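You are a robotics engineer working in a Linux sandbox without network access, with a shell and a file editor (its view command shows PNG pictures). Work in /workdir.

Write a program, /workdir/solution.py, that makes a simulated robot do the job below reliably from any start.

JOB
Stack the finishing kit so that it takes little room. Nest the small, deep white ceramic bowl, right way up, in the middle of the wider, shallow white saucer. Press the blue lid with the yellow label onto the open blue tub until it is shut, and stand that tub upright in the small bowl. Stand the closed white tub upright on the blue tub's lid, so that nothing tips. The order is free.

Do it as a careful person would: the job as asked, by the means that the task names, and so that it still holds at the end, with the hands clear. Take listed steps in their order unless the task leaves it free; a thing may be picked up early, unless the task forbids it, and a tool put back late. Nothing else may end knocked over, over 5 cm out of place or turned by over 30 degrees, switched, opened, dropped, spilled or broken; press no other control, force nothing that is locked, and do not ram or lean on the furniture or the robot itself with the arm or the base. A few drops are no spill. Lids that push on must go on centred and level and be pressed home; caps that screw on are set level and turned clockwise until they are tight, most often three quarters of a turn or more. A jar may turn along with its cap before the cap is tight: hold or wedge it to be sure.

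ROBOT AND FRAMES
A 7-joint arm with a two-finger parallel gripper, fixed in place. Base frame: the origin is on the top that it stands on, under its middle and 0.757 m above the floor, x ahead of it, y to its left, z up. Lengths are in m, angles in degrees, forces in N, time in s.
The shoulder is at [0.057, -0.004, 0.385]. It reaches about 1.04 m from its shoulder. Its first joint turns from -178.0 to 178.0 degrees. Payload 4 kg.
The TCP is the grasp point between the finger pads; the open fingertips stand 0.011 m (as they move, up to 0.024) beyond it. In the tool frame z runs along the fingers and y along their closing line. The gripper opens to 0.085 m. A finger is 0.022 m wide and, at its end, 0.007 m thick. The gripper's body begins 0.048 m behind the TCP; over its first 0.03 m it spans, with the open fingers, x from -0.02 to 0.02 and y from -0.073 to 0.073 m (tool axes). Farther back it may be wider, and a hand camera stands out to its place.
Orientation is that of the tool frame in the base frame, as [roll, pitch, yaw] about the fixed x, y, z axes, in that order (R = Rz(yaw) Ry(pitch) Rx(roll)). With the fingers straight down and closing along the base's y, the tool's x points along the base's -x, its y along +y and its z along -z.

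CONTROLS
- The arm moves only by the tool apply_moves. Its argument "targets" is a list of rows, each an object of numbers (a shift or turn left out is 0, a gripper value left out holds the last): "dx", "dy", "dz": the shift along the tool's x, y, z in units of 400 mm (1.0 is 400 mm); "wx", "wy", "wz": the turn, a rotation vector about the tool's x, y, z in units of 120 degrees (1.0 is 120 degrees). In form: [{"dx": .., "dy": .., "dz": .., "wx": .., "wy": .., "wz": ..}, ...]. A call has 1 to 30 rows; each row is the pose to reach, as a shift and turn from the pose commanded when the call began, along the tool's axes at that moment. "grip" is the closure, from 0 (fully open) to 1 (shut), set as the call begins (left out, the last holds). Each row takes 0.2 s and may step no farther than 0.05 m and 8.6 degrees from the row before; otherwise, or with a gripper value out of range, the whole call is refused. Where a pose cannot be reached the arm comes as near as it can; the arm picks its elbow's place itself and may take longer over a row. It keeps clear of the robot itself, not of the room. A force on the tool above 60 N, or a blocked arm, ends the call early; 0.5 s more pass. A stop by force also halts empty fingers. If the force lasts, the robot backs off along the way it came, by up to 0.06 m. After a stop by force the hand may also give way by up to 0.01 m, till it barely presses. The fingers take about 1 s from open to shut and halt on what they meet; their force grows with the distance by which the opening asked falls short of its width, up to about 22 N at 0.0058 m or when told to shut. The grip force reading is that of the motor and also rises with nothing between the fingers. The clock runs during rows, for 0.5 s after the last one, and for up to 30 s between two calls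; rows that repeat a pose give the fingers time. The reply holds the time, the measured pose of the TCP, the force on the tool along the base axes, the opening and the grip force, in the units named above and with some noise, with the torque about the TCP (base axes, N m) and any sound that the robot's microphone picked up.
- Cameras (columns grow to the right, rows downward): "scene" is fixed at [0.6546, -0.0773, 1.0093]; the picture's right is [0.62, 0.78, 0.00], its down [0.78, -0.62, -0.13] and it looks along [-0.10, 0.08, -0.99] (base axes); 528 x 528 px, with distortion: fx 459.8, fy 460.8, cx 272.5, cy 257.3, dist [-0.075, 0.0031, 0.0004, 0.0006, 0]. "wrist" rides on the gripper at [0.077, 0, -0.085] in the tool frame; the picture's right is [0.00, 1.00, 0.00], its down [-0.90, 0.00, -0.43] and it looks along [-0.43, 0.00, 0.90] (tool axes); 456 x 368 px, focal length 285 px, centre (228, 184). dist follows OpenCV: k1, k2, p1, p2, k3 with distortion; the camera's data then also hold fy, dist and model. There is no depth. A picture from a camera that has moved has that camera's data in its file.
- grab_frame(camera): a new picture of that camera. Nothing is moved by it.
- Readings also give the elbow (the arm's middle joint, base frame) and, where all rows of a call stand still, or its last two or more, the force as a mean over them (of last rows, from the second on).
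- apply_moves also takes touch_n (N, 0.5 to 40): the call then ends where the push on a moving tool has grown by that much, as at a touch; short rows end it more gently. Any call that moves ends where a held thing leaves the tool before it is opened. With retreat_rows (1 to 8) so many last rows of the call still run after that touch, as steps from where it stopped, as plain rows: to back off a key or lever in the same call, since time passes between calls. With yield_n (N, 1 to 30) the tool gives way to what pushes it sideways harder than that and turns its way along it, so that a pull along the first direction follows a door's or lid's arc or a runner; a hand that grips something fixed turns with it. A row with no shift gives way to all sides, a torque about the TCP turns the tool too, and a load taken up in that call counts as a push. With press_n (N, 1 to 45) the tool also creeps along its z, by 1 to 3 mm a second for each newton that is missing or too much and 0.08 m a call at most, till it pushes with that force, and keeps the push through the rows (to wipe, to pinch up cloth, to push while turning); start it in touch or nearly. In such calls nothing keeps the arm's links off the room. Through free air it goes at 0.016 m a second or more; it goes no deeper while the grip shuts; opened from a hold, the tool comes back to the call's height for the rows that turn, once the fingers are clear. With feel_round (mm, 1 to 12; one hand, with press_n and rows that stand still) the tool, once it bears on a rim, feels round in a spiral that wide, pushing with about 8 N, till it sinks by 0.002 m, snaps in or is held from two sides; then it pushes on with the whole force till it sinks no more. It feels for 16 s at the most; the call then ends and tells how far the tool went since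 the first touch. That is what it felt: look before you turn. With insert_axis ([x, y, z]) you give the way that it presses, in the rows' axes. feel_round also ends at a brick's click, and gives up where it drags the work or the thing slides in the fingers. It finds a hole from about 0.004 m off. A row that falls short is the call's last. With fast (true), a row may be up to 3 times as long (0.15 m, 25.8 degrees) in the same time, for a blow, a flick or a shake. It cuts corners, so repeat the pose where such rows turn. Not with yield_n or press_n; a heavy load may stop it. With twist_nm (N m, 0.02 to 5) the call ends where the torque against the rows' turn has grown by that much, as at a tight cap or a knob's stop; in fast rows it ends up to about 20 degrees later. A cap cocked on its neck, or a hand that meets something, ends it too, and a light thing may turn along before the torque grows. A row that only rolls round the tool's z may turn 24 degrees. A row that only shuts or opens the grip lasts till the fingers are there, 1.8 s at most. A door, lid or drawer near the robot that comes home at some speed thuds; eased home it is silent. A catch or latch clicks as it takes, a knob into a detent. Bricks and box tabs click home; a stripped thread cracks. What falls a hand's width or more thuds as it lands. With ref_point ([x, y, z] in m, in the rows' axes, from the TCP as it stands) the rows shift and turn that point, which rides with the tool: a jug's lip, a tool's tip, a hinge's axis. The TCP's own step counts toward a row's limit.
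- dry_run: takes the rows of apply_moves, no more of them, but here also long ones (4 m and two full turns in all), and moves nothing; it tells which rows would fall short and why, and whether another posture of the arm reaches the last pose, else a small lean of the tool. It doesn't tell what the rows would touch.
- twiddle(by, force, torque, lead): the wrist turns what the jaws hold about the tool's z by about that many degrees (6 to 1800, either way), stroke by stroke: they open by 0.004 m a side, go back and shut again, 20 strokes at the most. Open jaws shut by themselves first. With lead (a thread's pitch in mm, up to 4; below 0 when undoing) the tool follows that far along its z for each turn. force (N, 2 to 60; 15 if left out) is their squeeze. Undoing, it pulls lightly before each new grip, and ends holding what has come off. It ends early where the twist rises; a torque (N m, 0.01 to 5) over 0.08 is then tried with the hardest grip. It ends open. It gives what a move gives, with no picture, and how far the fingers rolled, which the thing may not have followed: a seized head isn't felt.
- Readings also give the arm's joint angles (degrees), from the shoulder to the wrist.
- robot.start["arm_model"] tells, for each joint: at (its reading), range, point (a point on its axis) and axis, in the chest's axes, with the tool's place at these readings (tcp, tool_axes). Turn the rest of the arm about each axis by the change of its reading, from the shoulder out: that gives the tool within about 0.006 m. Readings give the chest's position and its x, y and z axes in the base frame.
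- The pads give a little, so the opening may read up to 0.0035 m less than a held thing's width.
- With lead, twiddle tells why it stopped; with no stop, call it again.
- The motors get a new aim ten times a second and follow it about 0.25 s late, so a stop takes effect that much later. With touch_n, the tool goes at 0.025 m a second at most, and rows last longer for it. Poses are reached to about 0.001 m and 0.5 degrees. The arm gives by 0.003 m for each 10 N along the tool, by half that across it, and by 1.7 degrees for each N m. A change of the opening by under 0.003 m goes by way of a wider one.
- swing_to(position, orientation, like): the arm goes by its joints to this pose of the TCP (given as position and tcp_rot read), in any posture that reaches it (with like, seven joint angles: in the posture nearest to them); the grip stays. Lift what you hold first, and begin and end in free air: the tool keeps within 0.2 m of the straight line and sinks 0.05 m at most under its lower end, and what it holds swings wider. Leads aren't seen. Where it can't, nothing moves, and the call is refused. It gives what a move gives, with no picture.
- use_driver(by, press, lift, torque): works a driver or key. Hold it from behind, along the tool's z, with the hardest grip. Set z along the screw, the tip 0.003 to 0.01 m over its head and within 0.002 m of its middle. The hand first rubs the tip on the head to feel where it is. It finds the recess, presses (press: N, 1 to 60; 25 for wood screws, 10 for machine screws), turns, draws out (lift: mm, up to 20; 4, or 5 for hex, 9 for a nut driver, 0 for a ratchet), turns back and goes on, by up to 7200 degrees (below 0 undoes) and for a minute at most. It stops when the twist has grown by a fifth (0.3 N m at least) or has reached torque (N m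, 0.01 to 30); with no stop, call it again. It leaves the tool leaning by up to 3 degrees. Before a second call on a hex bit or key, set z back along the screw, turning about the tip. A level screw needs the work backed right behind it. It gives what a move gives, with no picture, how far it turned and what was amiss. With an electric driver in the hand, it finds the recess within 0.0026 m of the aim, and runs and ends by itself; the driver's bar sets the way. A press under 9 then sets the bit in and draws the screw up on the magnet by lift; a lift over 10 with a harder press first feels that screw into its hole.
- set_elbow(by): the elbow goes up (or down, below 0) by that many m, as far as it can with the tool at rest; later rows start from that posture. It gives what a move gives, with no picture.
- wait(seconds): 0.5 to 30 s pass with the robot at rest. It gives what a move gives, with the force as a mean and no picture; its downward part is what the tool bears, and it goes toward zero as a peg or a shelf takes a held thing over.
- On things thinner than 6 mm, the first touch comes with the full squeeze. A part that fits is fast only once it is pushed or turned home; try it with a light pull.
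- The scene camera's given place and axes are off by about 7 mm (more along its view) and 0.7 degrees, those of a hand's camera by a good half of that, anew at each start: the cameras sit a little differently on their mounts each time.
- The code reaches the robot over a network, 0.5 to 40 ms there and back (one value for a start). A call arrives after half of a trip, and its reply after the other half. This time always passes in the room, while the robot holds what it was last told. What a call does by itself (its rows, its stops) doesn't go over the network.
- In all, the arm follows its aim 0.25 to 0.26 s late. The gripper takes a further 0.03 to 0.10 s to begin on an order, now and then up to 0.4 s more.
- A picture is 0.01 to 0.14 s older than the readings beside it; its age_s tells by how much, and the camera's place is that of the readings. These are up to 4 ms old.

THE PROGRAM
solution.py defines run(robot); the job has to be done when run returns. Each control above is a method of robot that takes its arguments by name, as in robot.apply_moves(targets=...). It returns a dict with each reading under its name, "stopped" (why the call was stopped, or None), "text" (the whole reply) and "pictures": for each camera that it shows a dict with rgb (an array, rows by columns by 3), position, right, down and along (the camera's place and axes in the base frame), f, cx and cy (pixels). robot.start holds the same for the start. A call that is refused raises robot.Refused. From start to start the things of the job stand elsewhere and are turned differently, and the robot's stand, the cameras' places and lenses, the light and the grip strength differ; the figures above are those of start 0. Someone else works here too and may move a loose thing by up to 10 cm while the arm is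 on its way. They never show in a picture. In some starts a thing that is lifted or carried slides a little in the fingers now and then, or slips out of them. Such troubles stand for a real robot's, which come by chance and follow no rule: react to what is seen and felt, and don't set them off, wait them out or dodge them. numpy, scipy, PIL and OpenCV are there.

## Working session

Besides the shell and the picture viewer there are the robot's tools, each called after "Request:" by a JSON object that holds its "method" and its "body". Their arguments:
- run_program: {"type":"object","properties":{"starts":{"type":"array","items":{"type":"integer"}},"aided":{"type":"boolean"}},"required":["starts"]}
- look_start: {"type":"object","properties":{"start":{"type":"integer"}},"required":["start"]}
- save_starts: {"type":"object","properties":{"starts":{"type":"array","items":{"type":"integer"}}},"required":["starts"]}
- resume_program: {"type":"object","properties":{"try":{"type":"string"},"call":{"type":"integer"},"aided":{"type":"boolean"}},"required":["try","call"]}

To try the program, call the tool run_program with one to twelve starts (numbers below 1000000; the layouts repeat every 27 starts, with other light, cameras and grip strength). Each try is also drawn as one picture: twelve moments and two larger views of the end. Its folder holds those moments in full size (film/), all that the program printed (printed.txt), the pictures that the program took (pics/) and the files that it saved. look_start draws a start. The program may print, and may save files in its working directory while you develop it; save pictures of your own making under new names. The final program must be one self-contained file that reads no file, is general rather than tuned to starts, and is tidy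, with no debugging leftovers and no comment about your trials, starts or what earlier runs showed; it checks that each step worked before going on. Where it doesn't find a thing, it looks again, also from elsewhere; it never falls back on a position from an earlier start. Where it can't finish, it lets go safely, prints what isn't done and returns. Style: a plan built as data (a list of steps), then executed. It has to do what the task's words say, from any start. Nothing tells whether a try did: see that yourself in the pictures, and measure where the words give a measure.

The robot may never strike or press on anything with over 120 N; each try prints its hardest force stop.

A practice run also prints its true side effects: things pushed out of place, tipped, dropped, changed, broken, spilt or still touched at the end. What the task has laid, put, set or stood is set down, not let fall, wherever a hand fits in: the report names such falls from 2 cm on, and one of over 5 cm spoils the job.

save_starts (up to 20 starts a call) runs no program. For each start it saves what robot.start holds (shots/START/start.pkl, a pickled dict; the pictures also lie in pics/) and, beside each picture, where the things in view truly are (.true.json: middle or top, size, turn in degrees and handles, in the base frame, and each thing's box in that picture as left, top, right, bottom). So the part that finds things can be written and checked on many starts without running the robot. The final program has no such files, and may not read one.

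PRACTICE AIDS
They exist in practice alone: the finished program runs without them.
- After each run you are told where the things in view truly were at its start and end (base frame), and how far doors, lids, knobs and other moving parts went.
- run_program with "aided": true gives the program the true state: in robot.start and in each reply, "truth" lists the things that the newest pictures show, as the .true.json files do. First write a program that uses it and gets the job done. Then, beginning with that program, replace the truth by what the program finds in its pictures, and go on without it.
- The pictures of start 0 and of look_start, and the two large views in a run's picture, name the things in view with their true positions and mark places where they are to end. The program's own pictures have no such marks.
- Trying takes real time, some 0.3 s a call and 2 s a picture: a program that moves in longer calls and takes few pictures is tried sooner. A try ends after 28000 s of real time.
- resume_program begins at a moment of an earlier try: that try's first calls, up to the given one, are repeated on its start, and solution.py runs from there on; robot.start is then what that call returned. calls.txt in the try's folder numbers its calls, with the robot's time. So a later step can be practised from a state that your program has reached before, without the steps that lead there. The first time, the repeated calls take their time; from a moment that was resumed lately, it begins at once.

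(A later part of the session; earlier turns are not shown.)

```bash
cd /workdir && cat src/d_1_handler.py src/d_2_plan.py src/dev.py; cat rep.sh
```

```text
# ---------------------------------------------------------------- picking and placing

HOVER = 0.035  # how far back along the fingers the hand stops for a first close look
PEEK = 0.052  # how far short of its seat a held part stops, so that both show in one picture
CARRY = 0.012  # how high a held part passes over other things
IN_HAND = dict(play=0.001, lean=1, blur=0)  # how freely a held part may seem to slide and tilt


@dataclass
class Load:
    """A part in the fingers."""
    part: Part
    grip: Grip
    origin: Pose  # where it was taken from
    held: Pose  # its frame in the tool's frame
    first_seen: Pose  # that frame as the camera saw it before the lift, to tell slides from the camera's own errors
    last_seen: Pose

    @property
    def now(self):
        return self.last_seen @ self.first_seen.inverse() @ self.held


class Handler:
    """Takes parts up and sets them down, looking before each move that depends on where a part is."""

    def __init__(self, arm, bench, lookout):
        self.arm, self.bench, self.lookout = arm, bench, lookout
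        self.load = None

    def headings(self, tool, foot, grounds, body):
        """The (cost, heading) of holding a part at that foot with the tool posed so in its frame, the best first."""
        options = []
        for swing in range(-70, 71, 10):
            heading = self.arm.bearing(foot) + swing
            pose = Pose(foot, turn("z", heading)) @ tool
            back = pose.shifted(turn("z", heading) @ [-PEEK, 0, 0.03])
            if self.arm.reaches(pose) and self.arm.reaches(back) and self.arm.reaches(pose.shifted(0.02 * UP)):
                points = pose.carry(body)
                tight, loose = (np.clip(-self.bench.gap(ground, points) - 0.002, 0, 0.03) for ground in grounds)
                strain = max(self.arm.span(pose) - EASY_SPAN, 0)
                options.append((600 * tight + 100 * loose + 150 * strain + abs(swing) / 100, heading))
        return sorted(options)

    def grounds(self, *feet):
        """Ground maps with a tight and a loose margin, without the parts that stand at these feet."""
        discs = [(pose.p, part.radius + 0.010) for part, pose in self.lookout.places.items()
                 if any(apart(pose.p, foot) < 0.02 for foot in feet)]
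        return [self.bench.ground(margin, discs) for margin in (0.005, 0.02)]

    def choose_grip(self, step, source, seat):
        """The tool's pose in the part's frame and the heading at the source that suit both ends of the move best."""
        body, grounds = hand_points(step.grip.wide), (self.grounds(source), self.grounds(seat))
        choices = []
        for lean in range(0, 68, 3):
            for tool in step.grip.poses(step.part, lean):
                ends = [self.headings(tool, foot, maps, body) for foot, maps in zip((source, seat), grounds)]
                if all(ends):
                    choices.append((ends[0][0][0] + ends[1][0][0] + lean / 40, tool, ends[0][0][1]))
        if not choices:
            raise Impasse(f"the {step.part.name} or its place is out of reach")
        return min(choices, key=lambda choice: choice[0])[1:]

    def relook(self, part, slack):
        """Checks in a fresh picture that a part is still within slack of its place, and notes where exactly."""
        was = self.lookout.places[part]
        pose = sight([self.lookout.picture()], part, [was], [was.p[2]])
        if pose:
            self.lookout.places[part] = pose
        if not pose or apart(pose.p, was.p) > slack:
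            raise Setback(f"the {part.name} is no longer where it was")
        return pose

    def pick(self, step):
        arm, places, part = self.arm, self.lookout.places, step.part
        tool, heading = self.choose_grip(step, places[part].p, places[step.onto].p + step.seat * UP)

        def grip_pose(above):
            return Pose(places[part].p + above * UP, turn("z", heading)) @ tool

        arm.grip(step.grip.wide)
        arm.travel(grip_pose(0.02).shifted(HOVER * (0.3 * UP - grip_pose(0).R[:, 2])), margin=0.02)
        self.relook(part, 0.01)
        arm.follow([grip_pose(step.grip.depth + 0.012)], 0.012)
        self.relook(part, 0.003)
        if arm.lower(arm.aim.p[2] - grip_pose(0).p[2], 3) and arm.pose.p[2] > grip_pose(0.002).p[2]:
            raise Setback(f"the fingers met something on the way down to the {part.name}")
        self.relook(part, 0.003)
        arm.grip(0)
        if abs(arm.opening - step.grip.width) > 0.003:
            raise Setback(f"the fingers did not close on the {part.name}")
        picture = self.lookout.picture()
        origin = measure([picture], part, Pose(places[part].p, turn("z", heading)))
        if origin.support < 0.5:
            raise Setback(f"the {part.name} does not sit well in the fingers")
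        seen = arm.pose.inverse() @ measure([picture], part, origin.pose, **IN_HAND).pose
        self.load = Load(part, step.grip, origin.pose, arm.pose.inverse() @ origin.pose, seen, seen)
        self.bench.take(part, origin.pose.p)
        arm.rise(CARRY, 0.006)

    def carry(self, goal):
        """Takes the held part to a pose, or above it if something is in the way."""
        load = self.load
        self.arm.carry(goal @ load.now.inverse(), max(CARRY, load.grip.depth), load.now.carry(load.part.hull))

    def peek(self, onto):
        """Measures in one picture how the held part sits in the fingers, and gives the pose of what it is to go onto."""
        load, picture = self.load, self.lookout.picture()
        expected = self.arm.pose @ load.last_seen
        guesses = [expected.shifted(-slide * UP) for slide in (0, 0.004, 0.008, 0.012)]
        seen = sight([picture], load.part, guesses, [expected.p[2]], **IN_HAND)
        if not seen:
            raise Setback(f"the {load.part.name} has shifted in the fingers")
        load.last_seen = self.arm.pose.inverse() @ seen
        picture.hide(seen.carry(1.05 * load.part.hull))
        was = self.lookout.places[onto]
        return sight([picture], onto, [was], [was.p[2]])

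    def place(self, step):
        arm, places = self.arm, self.lookout.places
        for _ in range(5):
            target = places[step.onto].p
            options = self.headings(self.load.now.inverse(), target + step.seat * UP, self.grounds(target),
                                    hand_points(step.grip.wide))
            if not options:
                raise Setback(f"the {step.onto.name} is out of reach with this grip")
            axes = turn("z", options[0][1])
            self.carry(Pose(target + axes @ [-PEEK, 0, step.onto.height + CARRY], axes))
            seen = self.peek(step.onto)
            if not seen:
                raise Setback(f"the {step.onto.name} is no longer where it was")
            places[step.onto] = seen
            if apart(seen.p, target) < 0.004 and self.seat(step, Pose(seen.p + step.seat * UP, axes)):
                self.let_go()
                return
        raise Setback(f"the {step.part.name} would not go into place")

    def seat(self, step, goal):
        """Lowers the held part onto its seat and presses it if need be; if it does not go home, lifts it clear again."""
        arm, final = self.arm, goal @ self.load.now.inverse()
        above = max((arm.aim @ self.load.now).p[2] - goal.p[2], step.onto.height + 0.008 - step.seat)
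        arm.follow([final.shifted(above * UP)], 0.015)
        home = arm.lower(above + 0.004, 2) and abs(arm.pose.p[2] - final.p[2]) < step.slack
        for force in step.press:
            if home and not arm.snapped:
                arm.lower(force * 0.0015, force, 0.001)
        if (home and not step.press) or (step.press and arm.snapped):
            return True
        arm.rise(final.p[2] + above - arm.aim.p[2], 0.008)
        return False

    def let_go(self):
        load, self.load = self.load, None
        self.lookout.places[load.part] = Pose((self.arm.pose @ load.now).p)
        self.arm.grip(load.grip.wide - 0.004)
        self.arm.rise(0.06, 0.01)

    def clear_hand(self):
        """Puts back whatever is still held, or notes where it was lost, and leaves the hand open and clear."""
        arm, load = self.arm, self.load
        if load and arm.opening > load.grip.width - 0.003:
            try:
                self.carry(load.origin.shifted(CARRY * UP))
                arm.lower((arm.aim @ load.now).p[2] - self.bench.level + 0.01, 2)
            except Setback:
                if arm.opening > load.grip.width - 0.003:
                    arm.lower(0.12, 2)
            self.let_go()
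        else:
            if load:
                self.load = None
                self.lookout.places[load.part] = Pose([*(arm.pose @ load.now).p[:2], self.bench.level])
            arm.grip(min(arm.opening + 0.012, FULL_OPENING))
            arm.rise(0.06, 0.01)


# ---------------------------------------------------------------- the plan

@dataclass(frozen=True)
class Step:
    """One part goes onto another."""
    task: str
    part: Part
    grip: Grip
    onto: Part
    seat: float  # how far its foot ends above the foot of that other part
    height: float  # and how far above the bench
    within: Part = None  # the part in whose middle it must show afterwards
    slack: float = 0.005  # how far off its seat the first touch may come
    press: tuple = ()  # the forces to try in turn until it snaps home
    makes: Part = None  # what the two parts are from then on


PLAN = [
    Step("nest the small bowl in the saucer", BOWL, Grip(0.013, 0.013, 0.0045, 0.022, rim=0.0405, slope=13.5),
         onto=SAUCER, seat=0.008, height=0.008, within=SAUCER),
    Step("press the lid onto the blue tub", LID, Grip(0.0085, 0.010, 0.048, 0.058),
         onto=OPEN_TUB, seat=0.0165, height=0.015, slack=0.0028, press=(18, 28), makes=SHUT_TUB),
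    Step("stand the blue tub in the bowl", SHUT_TUB, Grip(0.009, 0.010, 0.048, 0.058),
         onto=BOWL, seat=0.008, height=0.016, within=BOWL),
    Step("stand the white tub on the blue tub", WHITE_TUB, Grip(0.018, 0.010, 0.048, 0.058),
         onto=SHUT_TUB, seat=0.025, height=0.041, within=BOWL),
]
MOST_ATTEMPTS = 26


class Job:
    """Works through a plan, checking each step by sight before it goes on."""

    def __init__(self, robot, plan):
        self.bench = Bench()
        self.arm = Arm(robot, self.bench)
        self.lookout = Lookout(robot, self.arm, self.bench)
        self.handler = Handler(self.arm, self.bench, self.lookout)
        self.plan, self.pending = plan, list(plan)
        self.calibrated = False

    def is_done(self, step):
        pose = self.lookout.locate(step.part)
        if abs(pose.p[2] - self.bench.level - step.height) > 0.004 or pose.tilt > 6:
            return False
        self.lookout.places[step.part] = Pose([*pose.p[:2], self.bench.level + step.height])
        if step.makes:
            return self.arm.snapped
        around = self.lookout.glance(step.within)
        return around is not None and apart(pose.p, around.p) < 0.004

    def advance(self):
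        """Strikes the next step off if it is done, goes back if what it builds on is amiss, and else carries it out."""
        step, places = self.pending[0], self.lookout.places
        if self.is_done(step):
            self.pending.pop(0)
            if step.makes:
                places[step.makes] = Pose(places.pop(step.part).p - step.height * UP)
            return
        covered = step.onto in places and apart(places[step.part].p, places[step.onto].p) < 0.015
        if not covered:
            base = next((earlier for earlier in self.plan if earlier.part is step.onto), None)
            if base is None:
                self.lookout.locate(step.onto)
            elif not self.is_done(base):
                self.pending.insert(0, base)
                return
        self.handler.pick(step)
        self.handler.place(step)

    def work(self):
        self.arm.stand_by(self.arm.bearing(self.lookout.work_area))
        for _ in range(MOST_ATTEMPTS):
            try:
                if not self.calibrated:
                    self.lookout.calibrate()
                    self.calibrated = True
                self.advance()
            except Setback as setback:
                print(f"Trying again: {setback}.")
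                self.handler.clear_hand()
            if not self.pending:
                return


def run(robot):
    job = Job(robot, PLAN)
    try:
        job.work()
    except (Impasse, Setback, robot.Refused) as reason:
        print(f"Giving up: {reason}.")
        job.handler.clear_hand()
    for step in job.pending:
        print(f"Not done: {step.task}.")


import pickle as _pk, time as _time, traceback as _tb, builtins as _bi, sys as _sys
NAMES={'small bowl':('dip dish',.015),'saucer':('trinket dish',.012),'open blue tub':('flux tub',.0105),'blue lid':('flux tub lid',.005),'shut blue tub':('flux tub lid',.020),'white tub':('wax tub lid',.026)}
class Spy:
    """development wrapper: logs calls and keeps pictures with the truth"""
    def __init__(s, robot):
        s._r=robot; s.start=robot.start; s.Refused=robot.Refused; s.last=robot.start; s.n=0; s.truth={}
        s.f=open('log.pkl','wb'); _pk.dump(('start',robot.start,robot.start),s.f); s.calls=open('trace.txt','w')
    def __getattr__(s, name):
        fn=getattr(s._r,name)
        def call(**k):
            x=fn(**k); s.n+=1
            if name=='grab_frame':
                f=_sys._getframe(2); tag=f.f_code.co_name; part=f.f_locals.get('part') or f.f_locals.get('onto') or f.f_back.f_locals.get('part')
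                tag+=' '+(part.name if part else '')
                _pk.dump((f'{s.n} {tag}',x,s.last),s.f); s.f.flush(); s.truth={t['name']:t for t in x.get('truth',[])}
                _bi.print(s.n,'pic',k['camera'],tag,file=s.calls)
            elif 'position' in x:
                s.last=x
                extra=[l[:110] for l in x['text'].split('\n') if l.split(':')[0] not in ('clock','position','tcp_rot','wrist_force','ft_torque','grip_width','finger_force','joint angles','elbow','chest position','chest axes','mean force') and 'joints allow' not in l]
                _bi.print(s.n,name[:5],'t%.1f'%x['clock'],x['position'],'F',x['wrist_force'],'w',x['grip_width'],{a:round(b,2) for a,b in k.items() if a in('grip','touch_n','press_n')} or '','q',[int(q) for q in x['joint angles']],extra or '',file=s.calls)
            s.calls.flush()
            return x
        return call
_run=run
def run(robot):
    spy=Spy(robot); out=open('out.txt','w'); G=globals()
    def log(*a):
        for f in (out,spy.calls): _bi.print('   #',spy.n,*a,file=f,flush=True)
    def mm(v): return np.round(np.asarray(v)*1000,1).tolist()
    def off(part,pose):
        t=spy.truth.get(NAMES[part.name][0])
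        return f"err {mm(pose.p+pose.R[:,2]*NAMES[part.name][1]-t['centre'])} tt {t['tilt']}" if t else ''
    def wrap(owner,name,after):
        fn=owner[name] if isinstance(owner,dict) else getattr(owner,name)
        def w(*a,**k):
            r=fn(*a,**k); after(r,*a,**k); return r
        owner.__setitem__(name,w) if isinstance(owner,dict) else setattr(owner,name,w)
    ms=[]
    wrap(G,'measure',lambda r,*a,**k: ms.append(r))
    def a_sight(r,pics,part,*a,**k):
        log(_sys._getframe(2).f_code.co_name,part.name,*((mm(r.p),'tilt %.1f'%r.tilt,off(part,r)) if r else ['NONE']),[(round(float(m.support),2),round(float(m.in_view),2)) for m in ms]); ms.clear()
    wrap(G,'sight',a_sight)
    wrap(G,'fit_mount',lambda r,*a: (log('MOUNT',mm(r[0][:3]),np.degrees(r[0][3:]).round(2),'foot',mm(r[1]),off(LID,Pose(r[1])),'miss %.2f'%r[2]),_pk.dump(r,open('mount.pkl','wb'))))
    def a_grip(r,h,step,source,seat):
        log('GRIP',step.part.name,'lean %.0f'%np.degrees(np.arctan2(r[0].R[0,2],np.hypot(*r[0].R[1:,2]))),'swing %.0f'%(r[1]-h.arm.bearing(source)),[np.round(h.headings(r[0],f,h.grounds(f),hand_points(step.grip.wide))[0],2).tolist() for f in (source,seat)])
        np.savez_compressed('map%d.npz'%spy.n,h=h.bench.heights)
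    wrap(Handler,'choose_grip',a_grip)
    wrap(Handler,'peek',lambda r,h,onto: log('held',mm(h.load.now.p-h.load.held.p),'turned',h.load.held.twist_to(h.load.now).round(1),off(h.load.part,h.arm.pose@h.load.now)))
    def a_lower(r,arm,*a):
        f=_sys._getframe(2).f_locals
        if 'final' in f: log('LOWER',r,a,'off seat',mm(arm.pose.p-f['final'].p),'snap',arm.snapped)
    wrap(Arm,'lower',a_lower)
    errs=[]
    wrap(Arm,'_take',lambda r,arm,route,pace: pace<.03 and log('CARRY z',mm([p.p[2] for p in route[::3]]),'bend',mm(np.cross(unit(route[-1].p-route[0].p+1e-9),route[len(route)//2].p-route[0].p)[2])))
    wrap(Arm,'follow',lambda r,arm,path,pace: errs.append(np.r_[arm.pose.p-path[-1].p,np.linalg.norm(arm.pose.twist_to(path[-1]))/1000]))
    wrap(Job,'is_done',lambda r,j,step: log('DONE?',step.task,r))
    G['print']=lambda *a:(log('PRINT',*a),_bi.print(*a))
    t=_time.process_time()
    try: _run(spy)
    except Exception: log(_tb.format_exc()); raise
    log('move errors mean',mm(np.mean(errs,0)),'std',mm(np.std(errs,0)),'cpu %.0f'%(_time.process_time()-t),'clock',spy.last['clock']); np.save('errs.npy',errs)
for r in "$@"; do echo "== $r"; grep -E "MOUNT|GRIP|PRINT|LOWER|Trace|Error|move errors|CARRY|held" runs/$r/out.txt | sed 's/np.float64//g; s/   # //; s/(\(0\.[0-9][0-9][0-9]\)[0-9]*)/\1/; s/\.[0-9],/,/g' | cut -c1-${W:-130}; done
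```

```bash
cd /workdir && W=170 sh rep.sh 012_start7 012_start18; ls runs/012_start7
```

```text
== 012_start7
22 MOUNT [3, 1, -6.1] [ 0.16  0.18 -0.09] foot [629, 369, -3.3] err [-0, -0, -0.3] tt 0 miss 0.23
34 GRIP small bowl lean 33 swing 0 [[0, 39.41], [0, 17.22]]
39 PRINT Trying again: the small bowl is no longer where it was.
60 GRIP small bowl lean 27 swing 0 [[0, 37.74], [0, 7.22]]
72 CARRY z [74, 64, 64, 59, 59, 58, 59, 78, 82, 81.9] bend -41.7
73 held [-3, 3, 3.5] turned [-2.1 -1.1  0. ] err [-0, -1, -1.4] tt 4
75 LOWER True (0.032, 2) off seat [0, -2, -1.5] snap False
96 GRIP blue lid lean 3 swing 50 [[0.58, 82.94], [0, 93.08]]
107 CARRY z [36, 37, 36, 41, 45, 46, 57, 59.7] bend 0.0
108 held [-0, -0, -0.0] turned [-0.3  0.2 -0. ] err [-0, -1, 0.0] tt 0
110 LOWER True (0.026, 2) off seat [-0, -0, -0.1] snap False
111 LOWER True (0.027, 18, 0.001) off seat [0, 1, -1.1] snap True
132 GRIP shut blue tub lean 30 swing 10 [[0, 63.09], [0, 17.13]]
144 PRINT Trying again: a move ended early (stopped in row 14: the held thing left the tool; the commanded pose is now the measured one).
165 GRIP shut blue tub lean 30 swing 0 [[0, 45.66], [0, 17.13]]
177 CARRY z [72, 72, 72, 53, 52, 52, 51, 55, 56, 56, 54, 57, 82, 89.6] bend -0.0
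178 held [-0, 0, 0.8] turned [-0.4 -0.6 -0. ] err [0, -1, -0.3] tt 0
180 LOWER True (0.040, 2) off seat [1, -0, 0.3] snap True
201 GRIP white tub lean 33 swing -10 [[6.29, -3.89], [0, 17.13]]
213 CARRY z [87, 85, 85, 70, 68, 98, 103.3] bend 75.5
214 held [-0, -0, -0.2] turned [0.1 0.  0. ] err [0, -0, -0.3] tt 0
216 LOWER True (0.031, 2) off seat [0, -0, 0.2] snap True
225 move errors mean [-0, 0, -0, 0.2] std [0, 0, 0, 0.1] cpu 43 clock 373.2
== 012_start18
22 MOUNT [0, -0, -5.1] [ 0.15 -0.03 -0.12] foot [389, 628, -0.1] err [0, -0, -0.1] tt 0 miss 0.24
34 GRIP small bowl lean 66 swing -10 [[0.71, 36.76], [0, 51.65]]
46 CARRY z [60, 57, 57, 57, 53, 52, 52, 66, 84, 81, 84.2] bend 134.3
47 held [-1, -0, 1.9] turned [-0.1 -1.  -0. ] err [-0, -0, -0.2] tt 1
49 LOWER True (0.040, 2) off seat [-1, 1, -0.8] snap False
73 GRIP blue lid lean 15 swing 0 [[0.06, 62.32], [0, 64.72]]
84 CARRY z [41, 40, 57.2] bend 7.2
85 held [0, -0, 0.4] turned [ 0.1 -0.2  0. ] err [0, -1, 0.2] tt 0
87 LOWER True (0.019, 2) off seat [-0, 0, -0.2] snap False
88 LOWER True (0.027, 18, 0.001) off seat [1, 3, -1.7] snap True
109 GRIP shut blue tub lean 18 swing 0 [[0, 64.73], [0, 51.72]]
120 CARRY z [55, 54, 54, 54, 55, 68, 89, 94.5] bend -89.6
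121 held [-1, -0, 2.1] turned [ 0.1  1.2 -0. ] err [0, -2, -2.7] tt 0
123 LOWER True (0.039, 2) off seat [0, 0, -2.5] snap True
144 GRIP white tub lean 6 swing 0 [[0, 51.08], [0, 51.77]]
156 PRINT Trying again: a move ended early (stopped in row 12: the held thing left the tool; the commanded pose is now the measured one).
177 GRIP white tub lean 6 swing 0 [[0, 50.91], [0, 51.77]]
189 CARRY z [62, 63, 58, 58, 56, 59, 88, 101.1] bend 0.0
190 held [-1, -0, 0.9] turned [-0.   1.2  0. ] err [0, -1, -1.9] tt 0
192 LOWER True (0.026, 2) off seat [-0, 0, -0.8] snap True
201 move errors mean [0, 0, 0, 0.3] std [0, 0, 0, 0.1] cpu 42 clock 354.7
calls.txt
errs.npy
film
film.png
log.pkl
map132.npz
map165.npz
map201.npz
map34.npz
map60.npz
map96.npz
mount.pkl
out.txt
pics
printed.txt
solution.py
trace.txt
```

Request:
{"method": "run_program", "body": {"starts": [108,111,112,113,114,116,117,118,119,121,122,123], "aided": true}}

```text
start 108: the program ran to its end; ended at 288 s after 167 calls; force stops 0; side effects: none; picture: runs/013_start108/film.png
truly, at the start (base frame, m): dip dish middle [0.84, -0.078, 0.015], turned -100.0 degrees; trinket dish middle [0.636, -0.077, 0.012], turned -90.0 degrees; flux tub middle [0.761, 0.231, 0.011], turned 107.0 degrees; flux tub lid middle [0.77, 0.17, 0.005], turned 0.0 degrees; wax tub lid middle [0.48, 0.0, 0.026], turned 0.0 degrees; guitar pick middle [0.621, 0.188, 0.004], turned 40.0 degrees; bass tailpiece stud middle [0.348, 0.398, 0.079], turned to -0.0 degrees (shut -720.0, open 720.0); rosewood offcut middle [0.79, 0.32, 0.004], turned -4.0 degrees; tailpiece middle [0.352, 0.44, 0.076], slid to 0.0 (shut -0.003, open 0.003); guitar strap middle [0.248, 0.309, 0.009]
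truly, at the end (base frame, m): dip dish middle [0.639, -0.075, 0.023], turned -115.0 degrees; trinket dish middle [0.636, -0.077, 0.012], turned -90.0 degrees; wax tub lid middle [0.642, -0.076, 0.067], turned -8.0 degrees; guitar pick middle [0.621, 0.188, 0.004], turned 40.0 degrees
truly, parts that move: bass tailpiece stud turns from -720 (shut) to 720 (open) degrees: -0 at the start, -0 to -0 on the way, -0 at the end; tailpiece slides from -3 (shut) to 3 (open) mm: 0 at the start, 0 to 0 on the way, 0 at the end; treble tailpiece stud turns from -720 (shut) to 720 (open) degrees: -0 at the start, -0 to -0 on the way, -0 at the end; amplifier gain knob turns from 0 (shut) to 270 (open) degrees: 135 at the start, 135 to 135 on the way, 135 at the end

start 111: the program ran to its end; ended at 366 s after 216 calls; force stops 0; side effects: none; picture: runs/013_start111/film.png
truly, at the start (base frame, m): dip dish middle [0.817, 0.012, 0.015], turned -136.0 degrees; trinket dish middle [0.546, -0.102, 0.012], turned 9.0 degrees; flux tub middle [0.789, 0.211, 0.011], turned 39.0 degrees; wax tub middle [0.43, 0.0, 0.014], turned 0.0 degrees; flux tub lid middle [0.72, 0.17, 0.005], turned 0.0 degrees; guitar pick middle [0.571, 0.188, 0.004], turned 40.0 degrees; wax tub lid middle [0.43, 0.0, 0.026], turned 0.0 degrees; rosewood offcut middle [0.74, 0.32, 0.004], turned -4.0 degrees; bass tailpiece stud middle [0.298, 0.398, 0.079], turned to -0.0 degrees (shut -720.0, open 720.0)
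truly, at the end (base frame, m): dip dish middle [0.548, -0.102, 0.023], turned -144.0 degrees; trinket dish middle [0.546, -0.102, 0.012], turned 9.0 degrees; wax tub middle [0.551, -0.103, 0.055], turned -1.0 degrees; flux tub lid middle [0.55, -0.103, 0.036], turned -25.0 degrees; wax tub lid middle [0.551, -0.103, 0.067], turned -1.0 degrees; guitar pick middle [0.571, 0.188, 0.004], turned 40.0 degrees
truly, parts that move: bass tailpiece stud turns from -720 (shut) to 720 (open) degrees: -0 at the start, -0 to -0 on the way, -0 at the end; tailpiece slides from -3 (shut) to 3 (open) mm: 0 at the start, 0 to 0 on the way, 0 at the end; treble tailpiece stud turns from -720 (shut) to 720 (open) degrees: -0 at the start, -0 to -0 on the way, -0 at the end

start 112: the program ran to its end; ended at 422 s after 246 calls; force stops 0; side effects: none; picture: runs/013_start112/film.png
truly, at the start (base frame, m): dip dish middle [1.029, -0.002, 0.015], turned 118.0 degrees; trinket dish middle [0.687, -0.095, 0.012], turned -13.0 degrees; flux tub middle [0.702, 0.233, 0.011], turned -5.0 degrees; wax tub middle [0.48, 0.0, 0.014], turned 0.0 degrees; flux tub lid middle [0.77, 0.17, 0.005], turned 0.0 degrees; bass tailpiece stud middle [0.348, 0.398, 0.079], turned to -0.0 degrees (shut -720.0, open 720.0); tailpiece middle [0.352, 0.44, 0.076], slid to 0.0 (shut -0.003, open 0.003); treble tailpiece stud middle [0.355, 0.482, 0.079], turned to -0.0 degrees (shut -720.0, open 720.0); guitar volume knob middle [0.376, 0.52, 0.078], turned to 300.0 degrees (shut 0.0, open 300.0); guitar bass-cut knob middle [0.413, 0.559, 0.071], turned to 0.0 degrees (shut 0.0, open 300.0); guitar pick middle [0.621, 0.188, 0.004], turned 40.0 degrees; guitar tone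 knob middle [0.353, 0.565, 0.074], turned to 300.0 degrees (shut 0.0, open 300.0); guitar jack plug middle [0.605, 0.474, 0.01], turned 0.0 degrees; electric guitar middle [0.008, 0.467, 0.047], turned -5.0 degrees; guitar strap middle [0.248, 0.309, 0.009]; notched straightedge middle [0.212, 0.279, 0.004], turned -15.0 degrees
truly, at the end (base frame, m): dip dish middle [0.686, -0.098, 0.023], turned 125.0 degrees; trinket dish middle [0.687, -0.095, 0.012], turned -13.0 degrees; wax tub lid middle [0.689, -0.098, 0.067], turned -9.0 degrees; guitar pick middle [0.621, 0.188, 0.004], turned 40.0 degrees
truly, parts that move: bass tailpiece stud turns from -720 (shut) to 720 (open) degrees: -0 at the start, -0 to -0 on the way, -0 at the end; tailpiece slides from -3 (shut) to 3 (open) mm: 0 at the start, 0 to 0 on the way, 0 at the end; treble tailpiece stud turns from -720 (shut) to 720 (open) degrees: -0 at the start, -0 to -0 on the way, -0 at the end; guitar volume knob turns from 0 (shut) to 300 (open) degrees: 300 at the start, 300 to 300 on the way, 300 at the end; guitar bass-cut knob turns from 0 (shut) to 300 (open) degrees: 0 at the start, 0 to 0 on the way, 0 at the end; guitar tone knob turns from 0 (shut) to 300 (open) degrees: 300 at the start, 300 to 300 on the way, 300 at the end; amplifier gain knob turns from 0 (shut) to 270 (open) degrees: 135 at the start, 135 to 135 on the way, 135 at the end
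Trying again: a move ended early (stopped in row 13: the held thing left the tool; the commanded pose is now the measured one).
Trying again: the small bowl is no longer where it was.

start 113: the program ran to its end; ended at 337 s after 198 calls; force stops 0; side effects: none; picture: runs/013_start113/film.png
truly, at the start (base frame, m): dip dish middle [0.977, -0.071, 0.015], turned -93.0 degrees; trinket dish middle [0.598, -0.011, 0.012], turned 71.0 degrees; flux tub middle [0.736, 0.166, 0.011], turned 93.0 degrees; flux tub lid middle [0.67, 0.17, 0.005], turned 0.0 degrees; guitar pick middle [0.521, 0.188, 0.004], turned 40.0 degrees; rosewood offcut middle [0.69, 0.32, 0.004], turned -4.0 degrees; guitar jack plug middle [0.505, 0.474, 0.01], turned 0.0 degrees; bass tailpiece stud middle [0.248, 0.398, 0.079], turned to -0.0 degrees (shut -720.0, open 720.0); tailpiece middle [0.252, 0.44, 0.076], slid to 0.0 (shut -0.003, open 0.003); wax tub lid middle [0.38, 0.0, 0.026], turned 0.0 degrees; treble tailpiece stud middle [0.255, 0.482, 0.079], turned to -0.0 degrees (shut -720.0, open 720.0); guitar volume knob middle [0.276, 0.52, 0.078], turned to 300.0 degrees (shut 0.0, open 300.0); microfibre cloth middle [0.707, 0.478, 0.003]; guitar bass-cut knob middle [0.313, 0.559, 0.071], turned to 0.0 degrees (shut 0.0, open 300.0); brown flux dauber middle [0.835, 0.165, 0.035], turned 0.0 degrees; wiring jig middle [0.84, 0.25, 0.018], turned 8.0 degrees
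truly, at the end (base frame, m): dip dish middle [0.595, -0.011, 0.023], turned -101.0 degrees; trinket dish middle [0.598, -0.011, 0.012], turned 71.0 degrees; wax tub lid middle [0.595, -0.012, 0.067], turned -41.0 degrees; guitar pick middle [0.521, 0.188, 0.004], turned 40.0 degrees; brown flux dauber middle [0.835, 0.165, 0.035], turned 0.0 degrees
truly, parts that move: bass tailpiece stud turns from -720 (shut) to 720 (open) degrees: -0 at the start, -0 to -0 on the way, -0 at the end; tailpiece slides from -3 (shut) to 3 (open) mm: 0 at the start, 0 to 0 on the way, 0 at the end; treble tailpiece stud turns from -720 (shut) to 720 (open) degrees: -0 at the start, -0 to -0 on the way, -0 at the end; guitar volume knob turns from 0 (shut) to 300 (open) degrees: 300 at the start, 300 to 300 on the way, 300 at the end; guitar bass-cut knob turns from 0 (shut) to 300 (open) degrees: 0 at the start, 0 to 0 on the way, 0 at the end
Trying again: a move ended early (stopped in row 12: the held thing left the tool; the commanded pose is now the measured one).

start 114: the program ran to its end; ended at 286 s after 167 calls; force stops 0; side effects: none; picture: runs/013_start114/film.png
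truly, at the start (base frame, m): dip dish middle [0.948, -0.08, 0.015], turned -107.0 degrees; trinket dish middle [0.555, 0.031, 0.012], turned -56.0 degrees; flux tub middle [0.734, 0.23, 0.011], turned -9.0 degrees; wax tub middle [0.38, 0.0, 0.014], turned 0.0 degrees; flux tub lid middle [0.67, 0.17, 0.005], turned 0.0 degrees; wax tub lid middle [0.38, 0.0, 0.026], turned 0.0 degrees; guitar pick middle [0.521, 0.188, 0.004], turned 40.0 degrees; brown flux dauber middle [0.835, 0.165, 0.035], turned 0.0 degrees
truly, at the end (base frame, m): dip dish middle [0.555, 0.034, 0.023], turned -116.0 degrees; trinket dish middle [0.554, 0.034, 0.012], turned -56.0 degrees; flux tub lid middle [0.556, 0.035, 0.036], turned -11.0 degrees; wax tub lid middle [0.557, 0.035, 0.067], turned 44.0 degrees; guitar pick middle [0.521, 0.188, 0.004], turned 40.0 degrees; brown flux dauber middle [0.835, 0.165, 0.035], turned 0.0 degrees; rosewood offcut middle [0.69, 0.32, 0.004], turned -4.0 degrees
truly, parts that move: bass tailpiece stud turns from -720 (shut) to 720 (open) degrees: -0 at the start, -0 to -0 on the way, -0 at the end; tailpiece slides from -3 (shut) to 3 (open) mm: 0 at the start, 0 to 0 on the way, 0 at the end

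start 116: the program ran to its end; ended at 338 s after 197 calls; force stops 0; side effects: none; picture: runs/013_start116/film.png
truly, at the start (base frame, m): dip dish middle [0.79, 0.404, 0.012], turned -104.0 degrees; trinket dish middle [0.721, 0.219, 0.009], turned 123.0 degrees; flux tub middle [0.439, 0.538, 0.008], turned 152.0 degrees; wax tub middle [0.8, 0.08, 0.011], turned 90.0 degrees; flux tub lid middle [0.63, 0.37, 0.002], turned 90.0 degrees; guitar pick middle [0.612, 0.222, 0.001], turned 130.0 degrees; bass tailpiece stud middle [0.402, -0.052, 0.076], turned to -0.0 degrees (shut -720.0, open 720.0); wax tub lid middle [0.8, 0.08, 0.023], turned 90.0 degrees; guitar jack plug middle [0.326, 0.205, 0.007], turned 90.0 degrees; rosewood offcut middle [0.48, 0.39, 0.001], turned 86.0 degrees; guitar strap middle [0.491, -0.152, 0.006]; guitar bass-cut knob middle [0.241, 0.013, 0.068], turned to 0.0 degrees (shut 0.0, open 300.0); electric guitar middle [0.333, -0.392, 0.044], turned 85.0 degrees; notched straightedge middle [0.521, -0.188, 0.001], turned 75.0 degrees; microfibre cloth middle [0.322, 0.407, 0.0]
truly, at the end (base frame, m): dip dish middle [0.723, 0.216, 0.02], turned -101.0 degrees; trinket dish middle [0.721, 0.219, 0.009], turned 123.0 degrees; flux tub lid middle [0.726, 0.215, 0.033], turned 105.0 degrees; wax tub lid middle [0.726, 0.215, 0.064], turned 172.0 degrees; guitar pick middle [0.612, 0.222, 0.001], turned 130.0 degrees; rosewood offcut middle [0.48, 0.39, 0.001], turned 86.0 degrees; brown flux dauber middle [0.635, 0.535, 0.032], turned 90.0 degrees; guitar jack plug middle [0.326, 0.205, 0.007], turned 90.0 degrees
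truly, parts that move: bass tailpiece stud turns from -720 (shut) to 720 (open) degrees: -0 at the start, -0 to -0 on the way, -0 at the end; guitar bass-cut knob turns from 0 (shut) to 300 (open) degrees: 0 at the start, 0 to 0 on the way, 0 at the end; amplifier gain knob turns from 0 (shut) to 270 (open) degrees: 135 at the start, 135 to 135 on the way, 135 at the end; amplifier volume knob turns from 0 (shut) to 270 (open) degrees: 135 at the start, 135 to 135 on the way, 135 at the end; soldering heat knob turns from 0 (shut) to 270 (open) degrees: 0 at the start, 0 to 0 on the way, 0 at the end
Trying again: the small bowl is no longer where it was.

start 117: the program ran to its end; ended at 390 s after 228 calls; force stops 0; side effects: none; picture: runs/013_start117/film.png
truly, at the start (base frame, m): dip dish middle [0.818, -0.006, 0.015], turned 86.0 degrees; trinket dish middle [0.69, -0.093, 0.012], turned 108.0 degrees; flux tub middle [0.881, 0.236, 0.011], turned -89.0 degrees; wax tub middle [0.53, 0.0, 0.014], turned 0.0 degrees; flux tub lid middle [0.82, 0.17, 0.005], turned 0.0 degrees; wax tub lid middle [0.53, 0.0, 0.026], turned 0.0 degrees
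truly, at the end (base frame, m): dip dish middle [0.691, -0.089, 0.023], turned 64.0 degrees; trinket dish middle [0.69, -0.089, 0.012], turned 106.0 degrees; flux tub lid middle [0.691, -0.09, 0.036], turned -20.0 degrees; wax tub lid middle [0.692, -0.089, 0.067], turned -8.0 degrees; guitar pick middle [0.671, 0.188, 0.004], turned 40.0 degrees
truly, parts that move: bass tailpiece stud turns from -720 (shut) to 720 (open) degrees: -0 at the start, -0 to -0 on the way, -0 at the end; tailpiece slides from -3 (shut) to 3 (open) mm: 0 at the start, 0 to 0 on the way, 0 at the end; treble tailpiece stud turns from -720 (shut) to 720 (open) degrees: -0 at the start, -0 to -0 on the way, -0 at the end; capo lever turns from 0 (shut) to 25 (open) degrees: -0 at the start, -0 to -0 on the way, -0 at the end
Trying again: the small bowl is no longer where it was.
Trying again: the shut blue tub is no longer where it was.

start 118: the program ran to its end; ended at 602 s after 355 calls; force stops 0; side effects: none; picture: runs/013_start118/film.png
truly, at the start (base frame, m): dip dish middle [0.91, -0.091, 0.015], turned -49.0 degrees; trinket dish middle [0.677, -0.023, 0.012], turned 77.0 degrees; flux tub middle [0.693, 0.23, 0.011], turned 169.0 degrees; wax tub middle [0.38, 0.0, 0.014], turned 0.0 degrees; flux tub lid middle [0.67, 0.17, 0.005], turned 0.0 degrees; guitar pick middle [0.521, 0.188, 0.004], turned 40.0 degrees; guitar jack plug middle [0.505, 0.474, 0.01], turned 0.0 degrees; tailpiece middle [0.252, 0.44, 0.076], slid to 0.0 (shut -0.003, open 0.003); rosewood offcut middle [0.69, 0.32, 0.004], turned -4.0 degrees; wax tub lid middle [0.38, 0.0, 0.026], turned 0.0 degrees; input jack plug middle [0.648, 0.652, 0.199], turned 0.0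 degrees
truly, at the end (base frame, m): dip dish middle [0.679, -0.025, 0.024], turned -52.0 degrees; trinket dish middle [0.677, -0.019, 0.012], turned 76.0 degrees; flux tub middle [0.684, -0.017, 0.027], turned 136.0 degrees; flux tub lid middle [0.684, -0.017, 0.037], turned -40.0 degrees
truly, parts that move: tailpiece slides from -3 (shut) to 3 (open) mm: 0 at the start, 0 to 0 on the way, 0 at the end; guitar volume knob turns from 0 (shut) to 300 (open) degrees: 300 at the start, 300 to 300 on the way, 300 at the end; guitar bass-cut knob turns from 0 (shut) to 300 (open) degrees: 0 at the start, 0 to 0 on the way, 0 at the end; capo lever turns from 0 (shut) to 25 (open) degrees: -0 at the start, -0 to -0 on the way, -0 at the end; guitar tone knob turns from 0 (shut) to 300 (open) degrees: 300 at the start, 300 to 300 on the way, 300 at the end; bass tailpiece stud turns from -720 (shut) to 720 (open) degrees: -0 at the start, -0 to -0 on the way, -0 at the end; pouch near flap turns from 180 (shut) to 0 (open) degrees: 6 at the start, 6 to 6 on the way, 6 at the end; pouch side flap turns from 180 (shut) to 0 (open) degrees: 28 at the start, 28 to 28 on the way, 28 at the end
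Trying again: the open blue tub is no longer where it was.
Trying again: the fingers met something on the way down to the white tub.
Trying again: the fingers met something on the way down to the white tub.
Trying again: the fingers met something on the way down to the white tub.
Trying again: the fingers met something on the way down to the white tub.
Trying again: the fingers met something on the way down to the white tub.
Trying again: the fingers met something on the way down to the white tub.
Giving up: the white tub was not found standing upright.
Not done: stand the white tub on the blue tub.

start 119: the program ran to its end; ended at 284 s after 166 calls; force stops 0; side effects: none; picture: runs/013_start119/film.png
truly, at the start (base frame, m): dip dish middle [0.975, 0.016, 0.015], turned 178.0 degrees; trinket dish middle [0.512, -0.029, 0.012], turned 129.0 degrees; flux tub middle [0.618, 0.238, 0.011], turned -84.0 degrees; wax tub middle [0.38, 0.0, 0.014], turned 0.0 degrees; flux tub lid middle [0.67, 0.17, 0.005], turned 0.0 degrees; wax tub lid middle [0.38, 0.0, 0.026], turned 0.0 degrees
truly, at the end (base frame, m): dip dish middle [0.514, -0.029, 0.023], turned 140.0 degrees; trinket dish middle [0.512, -0.029, 0.012], turned 129.0 degrees; flux tub lid middle [0.514, -0.029, 0.036], turned 20.0 degrees; wax tub lid middle [0.514, -0.029, 0.067], turned 36.0 degrees; guitar pick middle [0.521, 0.188, 0.004], turned 40.0 degrees
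truly, parts that move: bass tailpiece stud turns from -720 (shut) to 720 (open) degrees: -0 at the start, -0 to -0 on the way, -0 at the end; tailpiece slides from -3 (shut) to 3 (open) mm: 0 at the start, 0 to 0 on the way, 0 at the end; treble tailpiece stud turns from -720 (shut) to 720 (open) degrees: -0 at the start, -0 to -0 on the way, -0 at the end; guitar volume knob turns from 0 (shut) to 300 (open) degrees: 300 at the start, 300 to 300 on the way, 300 at the end

start 121: the program ran to its end; ended at 299 s after 171 calls; force stops 0; side effects: none; picture: runs/013_start121/film.png
truly, at the start (base frame, m): dip dish middle [0.913, -0.053, 0.015], turned -138.0 degrees; trinket dish middle [0.661, 0.04, 0.012], turned -59.0 degrees; flux tub middle [0.738, 0.241, 0.011], turned -31.0 degrees; wax tub middle [0.43, 0.0, 0.014], turned 0.0 degrees; flux tub lid middle [0.72, 0.17, 0.005], turned 0.0 degrees; wax tub lid middle [0.43, 0.0, 0.026], turned 0.0 degrees
truly, at the end (base frame, m): dip dish middle [0.661, 0.039, 0.023], turned -131.0 degrees; trinket dish middle [0.661, 0.04, 0.012], turned -59.0 degrees; flux tub lid middle [0.661, 0.039, 0.036], turned -60.0 degrees; wax tub lid middle [0.662, 0.039, 0.067], turned 4.0 degrees; guitar pick middle [0.571, 0.188, 0.004], turned 40.0 degrees; brown flux dauber middle [0.885, 0.165, 0.035], turned 0.0 degrees; rosewood offcut middle [0.74, 0.32, 0.004], turned -4.0 degrees; wiring jig middle [0.89, 0.25, 0.018], turned 8.0 degrees
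truly, parts that move: bass tailpiece stud turns from -720 (shut) to 720 (open) degrees: -0 at the start, -0 to -0 on the way, -0 at the end; tailpiece slides from -3 (shut) to 3 (open) mm: 0 at the start, 0 to 0 on the way, 0 at the end; treble tailpiece stud turns from -720 (shut) to 720 (open) degrees: -0 at the start, -0 to -0 on the way, -0 at the end

start 122: the program ran to its end; ended at 285 s after 167 calls; force stops 0; side effects: none; picture: runs/013_start122/film.png
truly, at the start (base frame, m): dip dish middle [0.844, 0.008, 0.015], turned 5.0 degrees; trinket dish middle [0.699, 0.025, 0.012], turned 128.0 degrees; flux tub middle [0.874, 0.242, 0.011], turned -85.0 degrees; wax tub middle [0.58, 0.0, 0.014], turned 0.0 degrees; flux tub lid middle [0.87, 0.17, 0.005], turned 0.0 degrees; wax tub lid middle [0.58, 0.0, 0.026], turned 0.0 degrees; guitar pick middle [0.721, 0.188, 0.004], turned 40.0 degrees; bass tailpiece stud middle [0.448, 0.398, 0.079], turned to -0.0 degrees (shut -720.0, open 720.0); guitar strap middle [0.348, 0.309, 0.009]; notched straightedge middle [0.312, 0.279, 0.004], turned -15.0 degrees
truly, at the end (base frame, m): dip dish middle [0.699, 0.024, 0.023], turned 24.0 degrees; trinket dish middle [0.699, 0.024, 0.012], turned 128.0 degrees; wax tub middle [0.7, 0.025, 0.055], turned 2.0 degrees; flux tub lid middle [0.7, 0.024, 0.036], turned -51.0 degrees; wax tub lid middle [0.7, 0.025, 0.067], turned 2.0 degrees; guitar pick middle [0.721, 0.188, 0.004], turned 40.0 degrees
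truly, parts that move: bass tailpiece stud turns from -720 (shut) to 720 (open) degrees: -0 at the start, -0 to -0 on the way, -0 at the end; tailpiece slides from -3 (shut) to 3 (open) mm: 0 at the start, 0 to 0 on the way, 0 at the end; treble tailpiece stud turns from -720 (shut) to 720 (open) degrees: -0 at the start, -0 to -0 on the way, -0 at the end

start 123: the program ran to its end; ended at 632 s after 371 calls; force stops 0; side effects: none; picture: runs/013_start123/film.png
truly, at the start (base frame, m): dip dish middle [0.865, -0.127, 0.012], turned 26.0 degrees; trinket dish middle [0.757, -0.309, 0.009], turned -63.0 degrees; flux tub middle [0.614, -0.009, 0.008], turned 135.0 degrees; wax tub middle [0.552, -0.58, 0.011], turned 45.0 degrees; flux tub lid middle [0.636, -0.255, 0.002], turned 45.0 degrees; soldering heat knob middle [0.54, 0.234, 0.08], turned to 0.0 degrees (shut 0.0, open 270.0); amplifier gain knob middle [0.315, 0.109, 0.196], turned to 135.0 degrees (shut 0.0, open 270.0); white wax dauber middle [0.513, 0.117, 0.032], turned 45.0 degrees; grey oil dauber middle [0.559, 0.078, 0.032], turned 45.0 degrees; soldering power switch middle [0.578, 0.268, 0.084], turned to -18.0 degrees (shut -18.0, open 18.0); input jack plug middle [0.28, 0.071, 0.196], turned 45.0 degrees; soldering iron middle [0.649, 0.108, 0.031], turned 45.0 degrees; practice amplifier middle [0.325, 0.156, 0.093], turned 45.0 degrees; soldering station middle [0.534, 0.265, 0.035], turned 45.0 degrees; soldering iron rest middle [0.663, 0.094, 0.017], turned 45.0 degrees; microfibre cloth middle [0.445, -0.01, 0.0]
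truly, at the end (base frame, m): dip dish middle [0.756, -0.313, 0.02], turned 0.0 degrees; trinket dish middle [0.757, -0.31, 0.009], turned -62.0 degrees; flux tub lid middle [0.757, -0.313, 0.033], turned 54.0 degrees; wax tub lid middle [0.758, -0.313, 0.064], turned 0.0 degrees; brown flux dauber middle [0.757, -0.141, 0.032], turned 45.0 degrees; guitar pick middle [0.519, -0.347, 0.001], turned 85.0 degrees; wiring jig middle [0.7, -0.078, 0.015], turned 53.0 degrees; rosewood offcut middle [0.544, -0.134, 0.001], turned 41.0 degrees
truly, parts that move: soldering heat knob turns from 0 (shut) to 270 (open) degrees: 0 at the start, 0 to 0 on the way, 0 at the end; amplifier gain knob turns from 0 (shut) to 270 (open) degrees: 135 at the start, 135 to 135 on the way, 135 at the end; soldering power switch turns from -18 (shut) to 18 (open) degrees: -18 at the start, -18 to -18 on the way, -18 at the end; bass tailpiece stud turns from -720 (shut) to 720 (open) degrees: -0 at the start, -0 to -0 on the way, -0 at the end; tailpiece slides from -3 (shut) to 3 (open) mm: 0 at the start, 0 to 0 on the way, 0 at the end
Trying again: the small bowl has shifted in the fingers.
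Trying again: the small bowl is no longer where it was.
Trying again: the small bowl is no longer where it was.
Trying again: the small bowl is no longer where it was.
Trying again: the small bowl is no longer where it was.
Trying again: the small bowl is no longer where it was.
Trying again: the small bowl is no longer where it was.
Trying again: the small bowl is no longer where it was.
Trying again: the small bowl is no longer where it was.
Trying again: the small bowl is no longer where it was.
```

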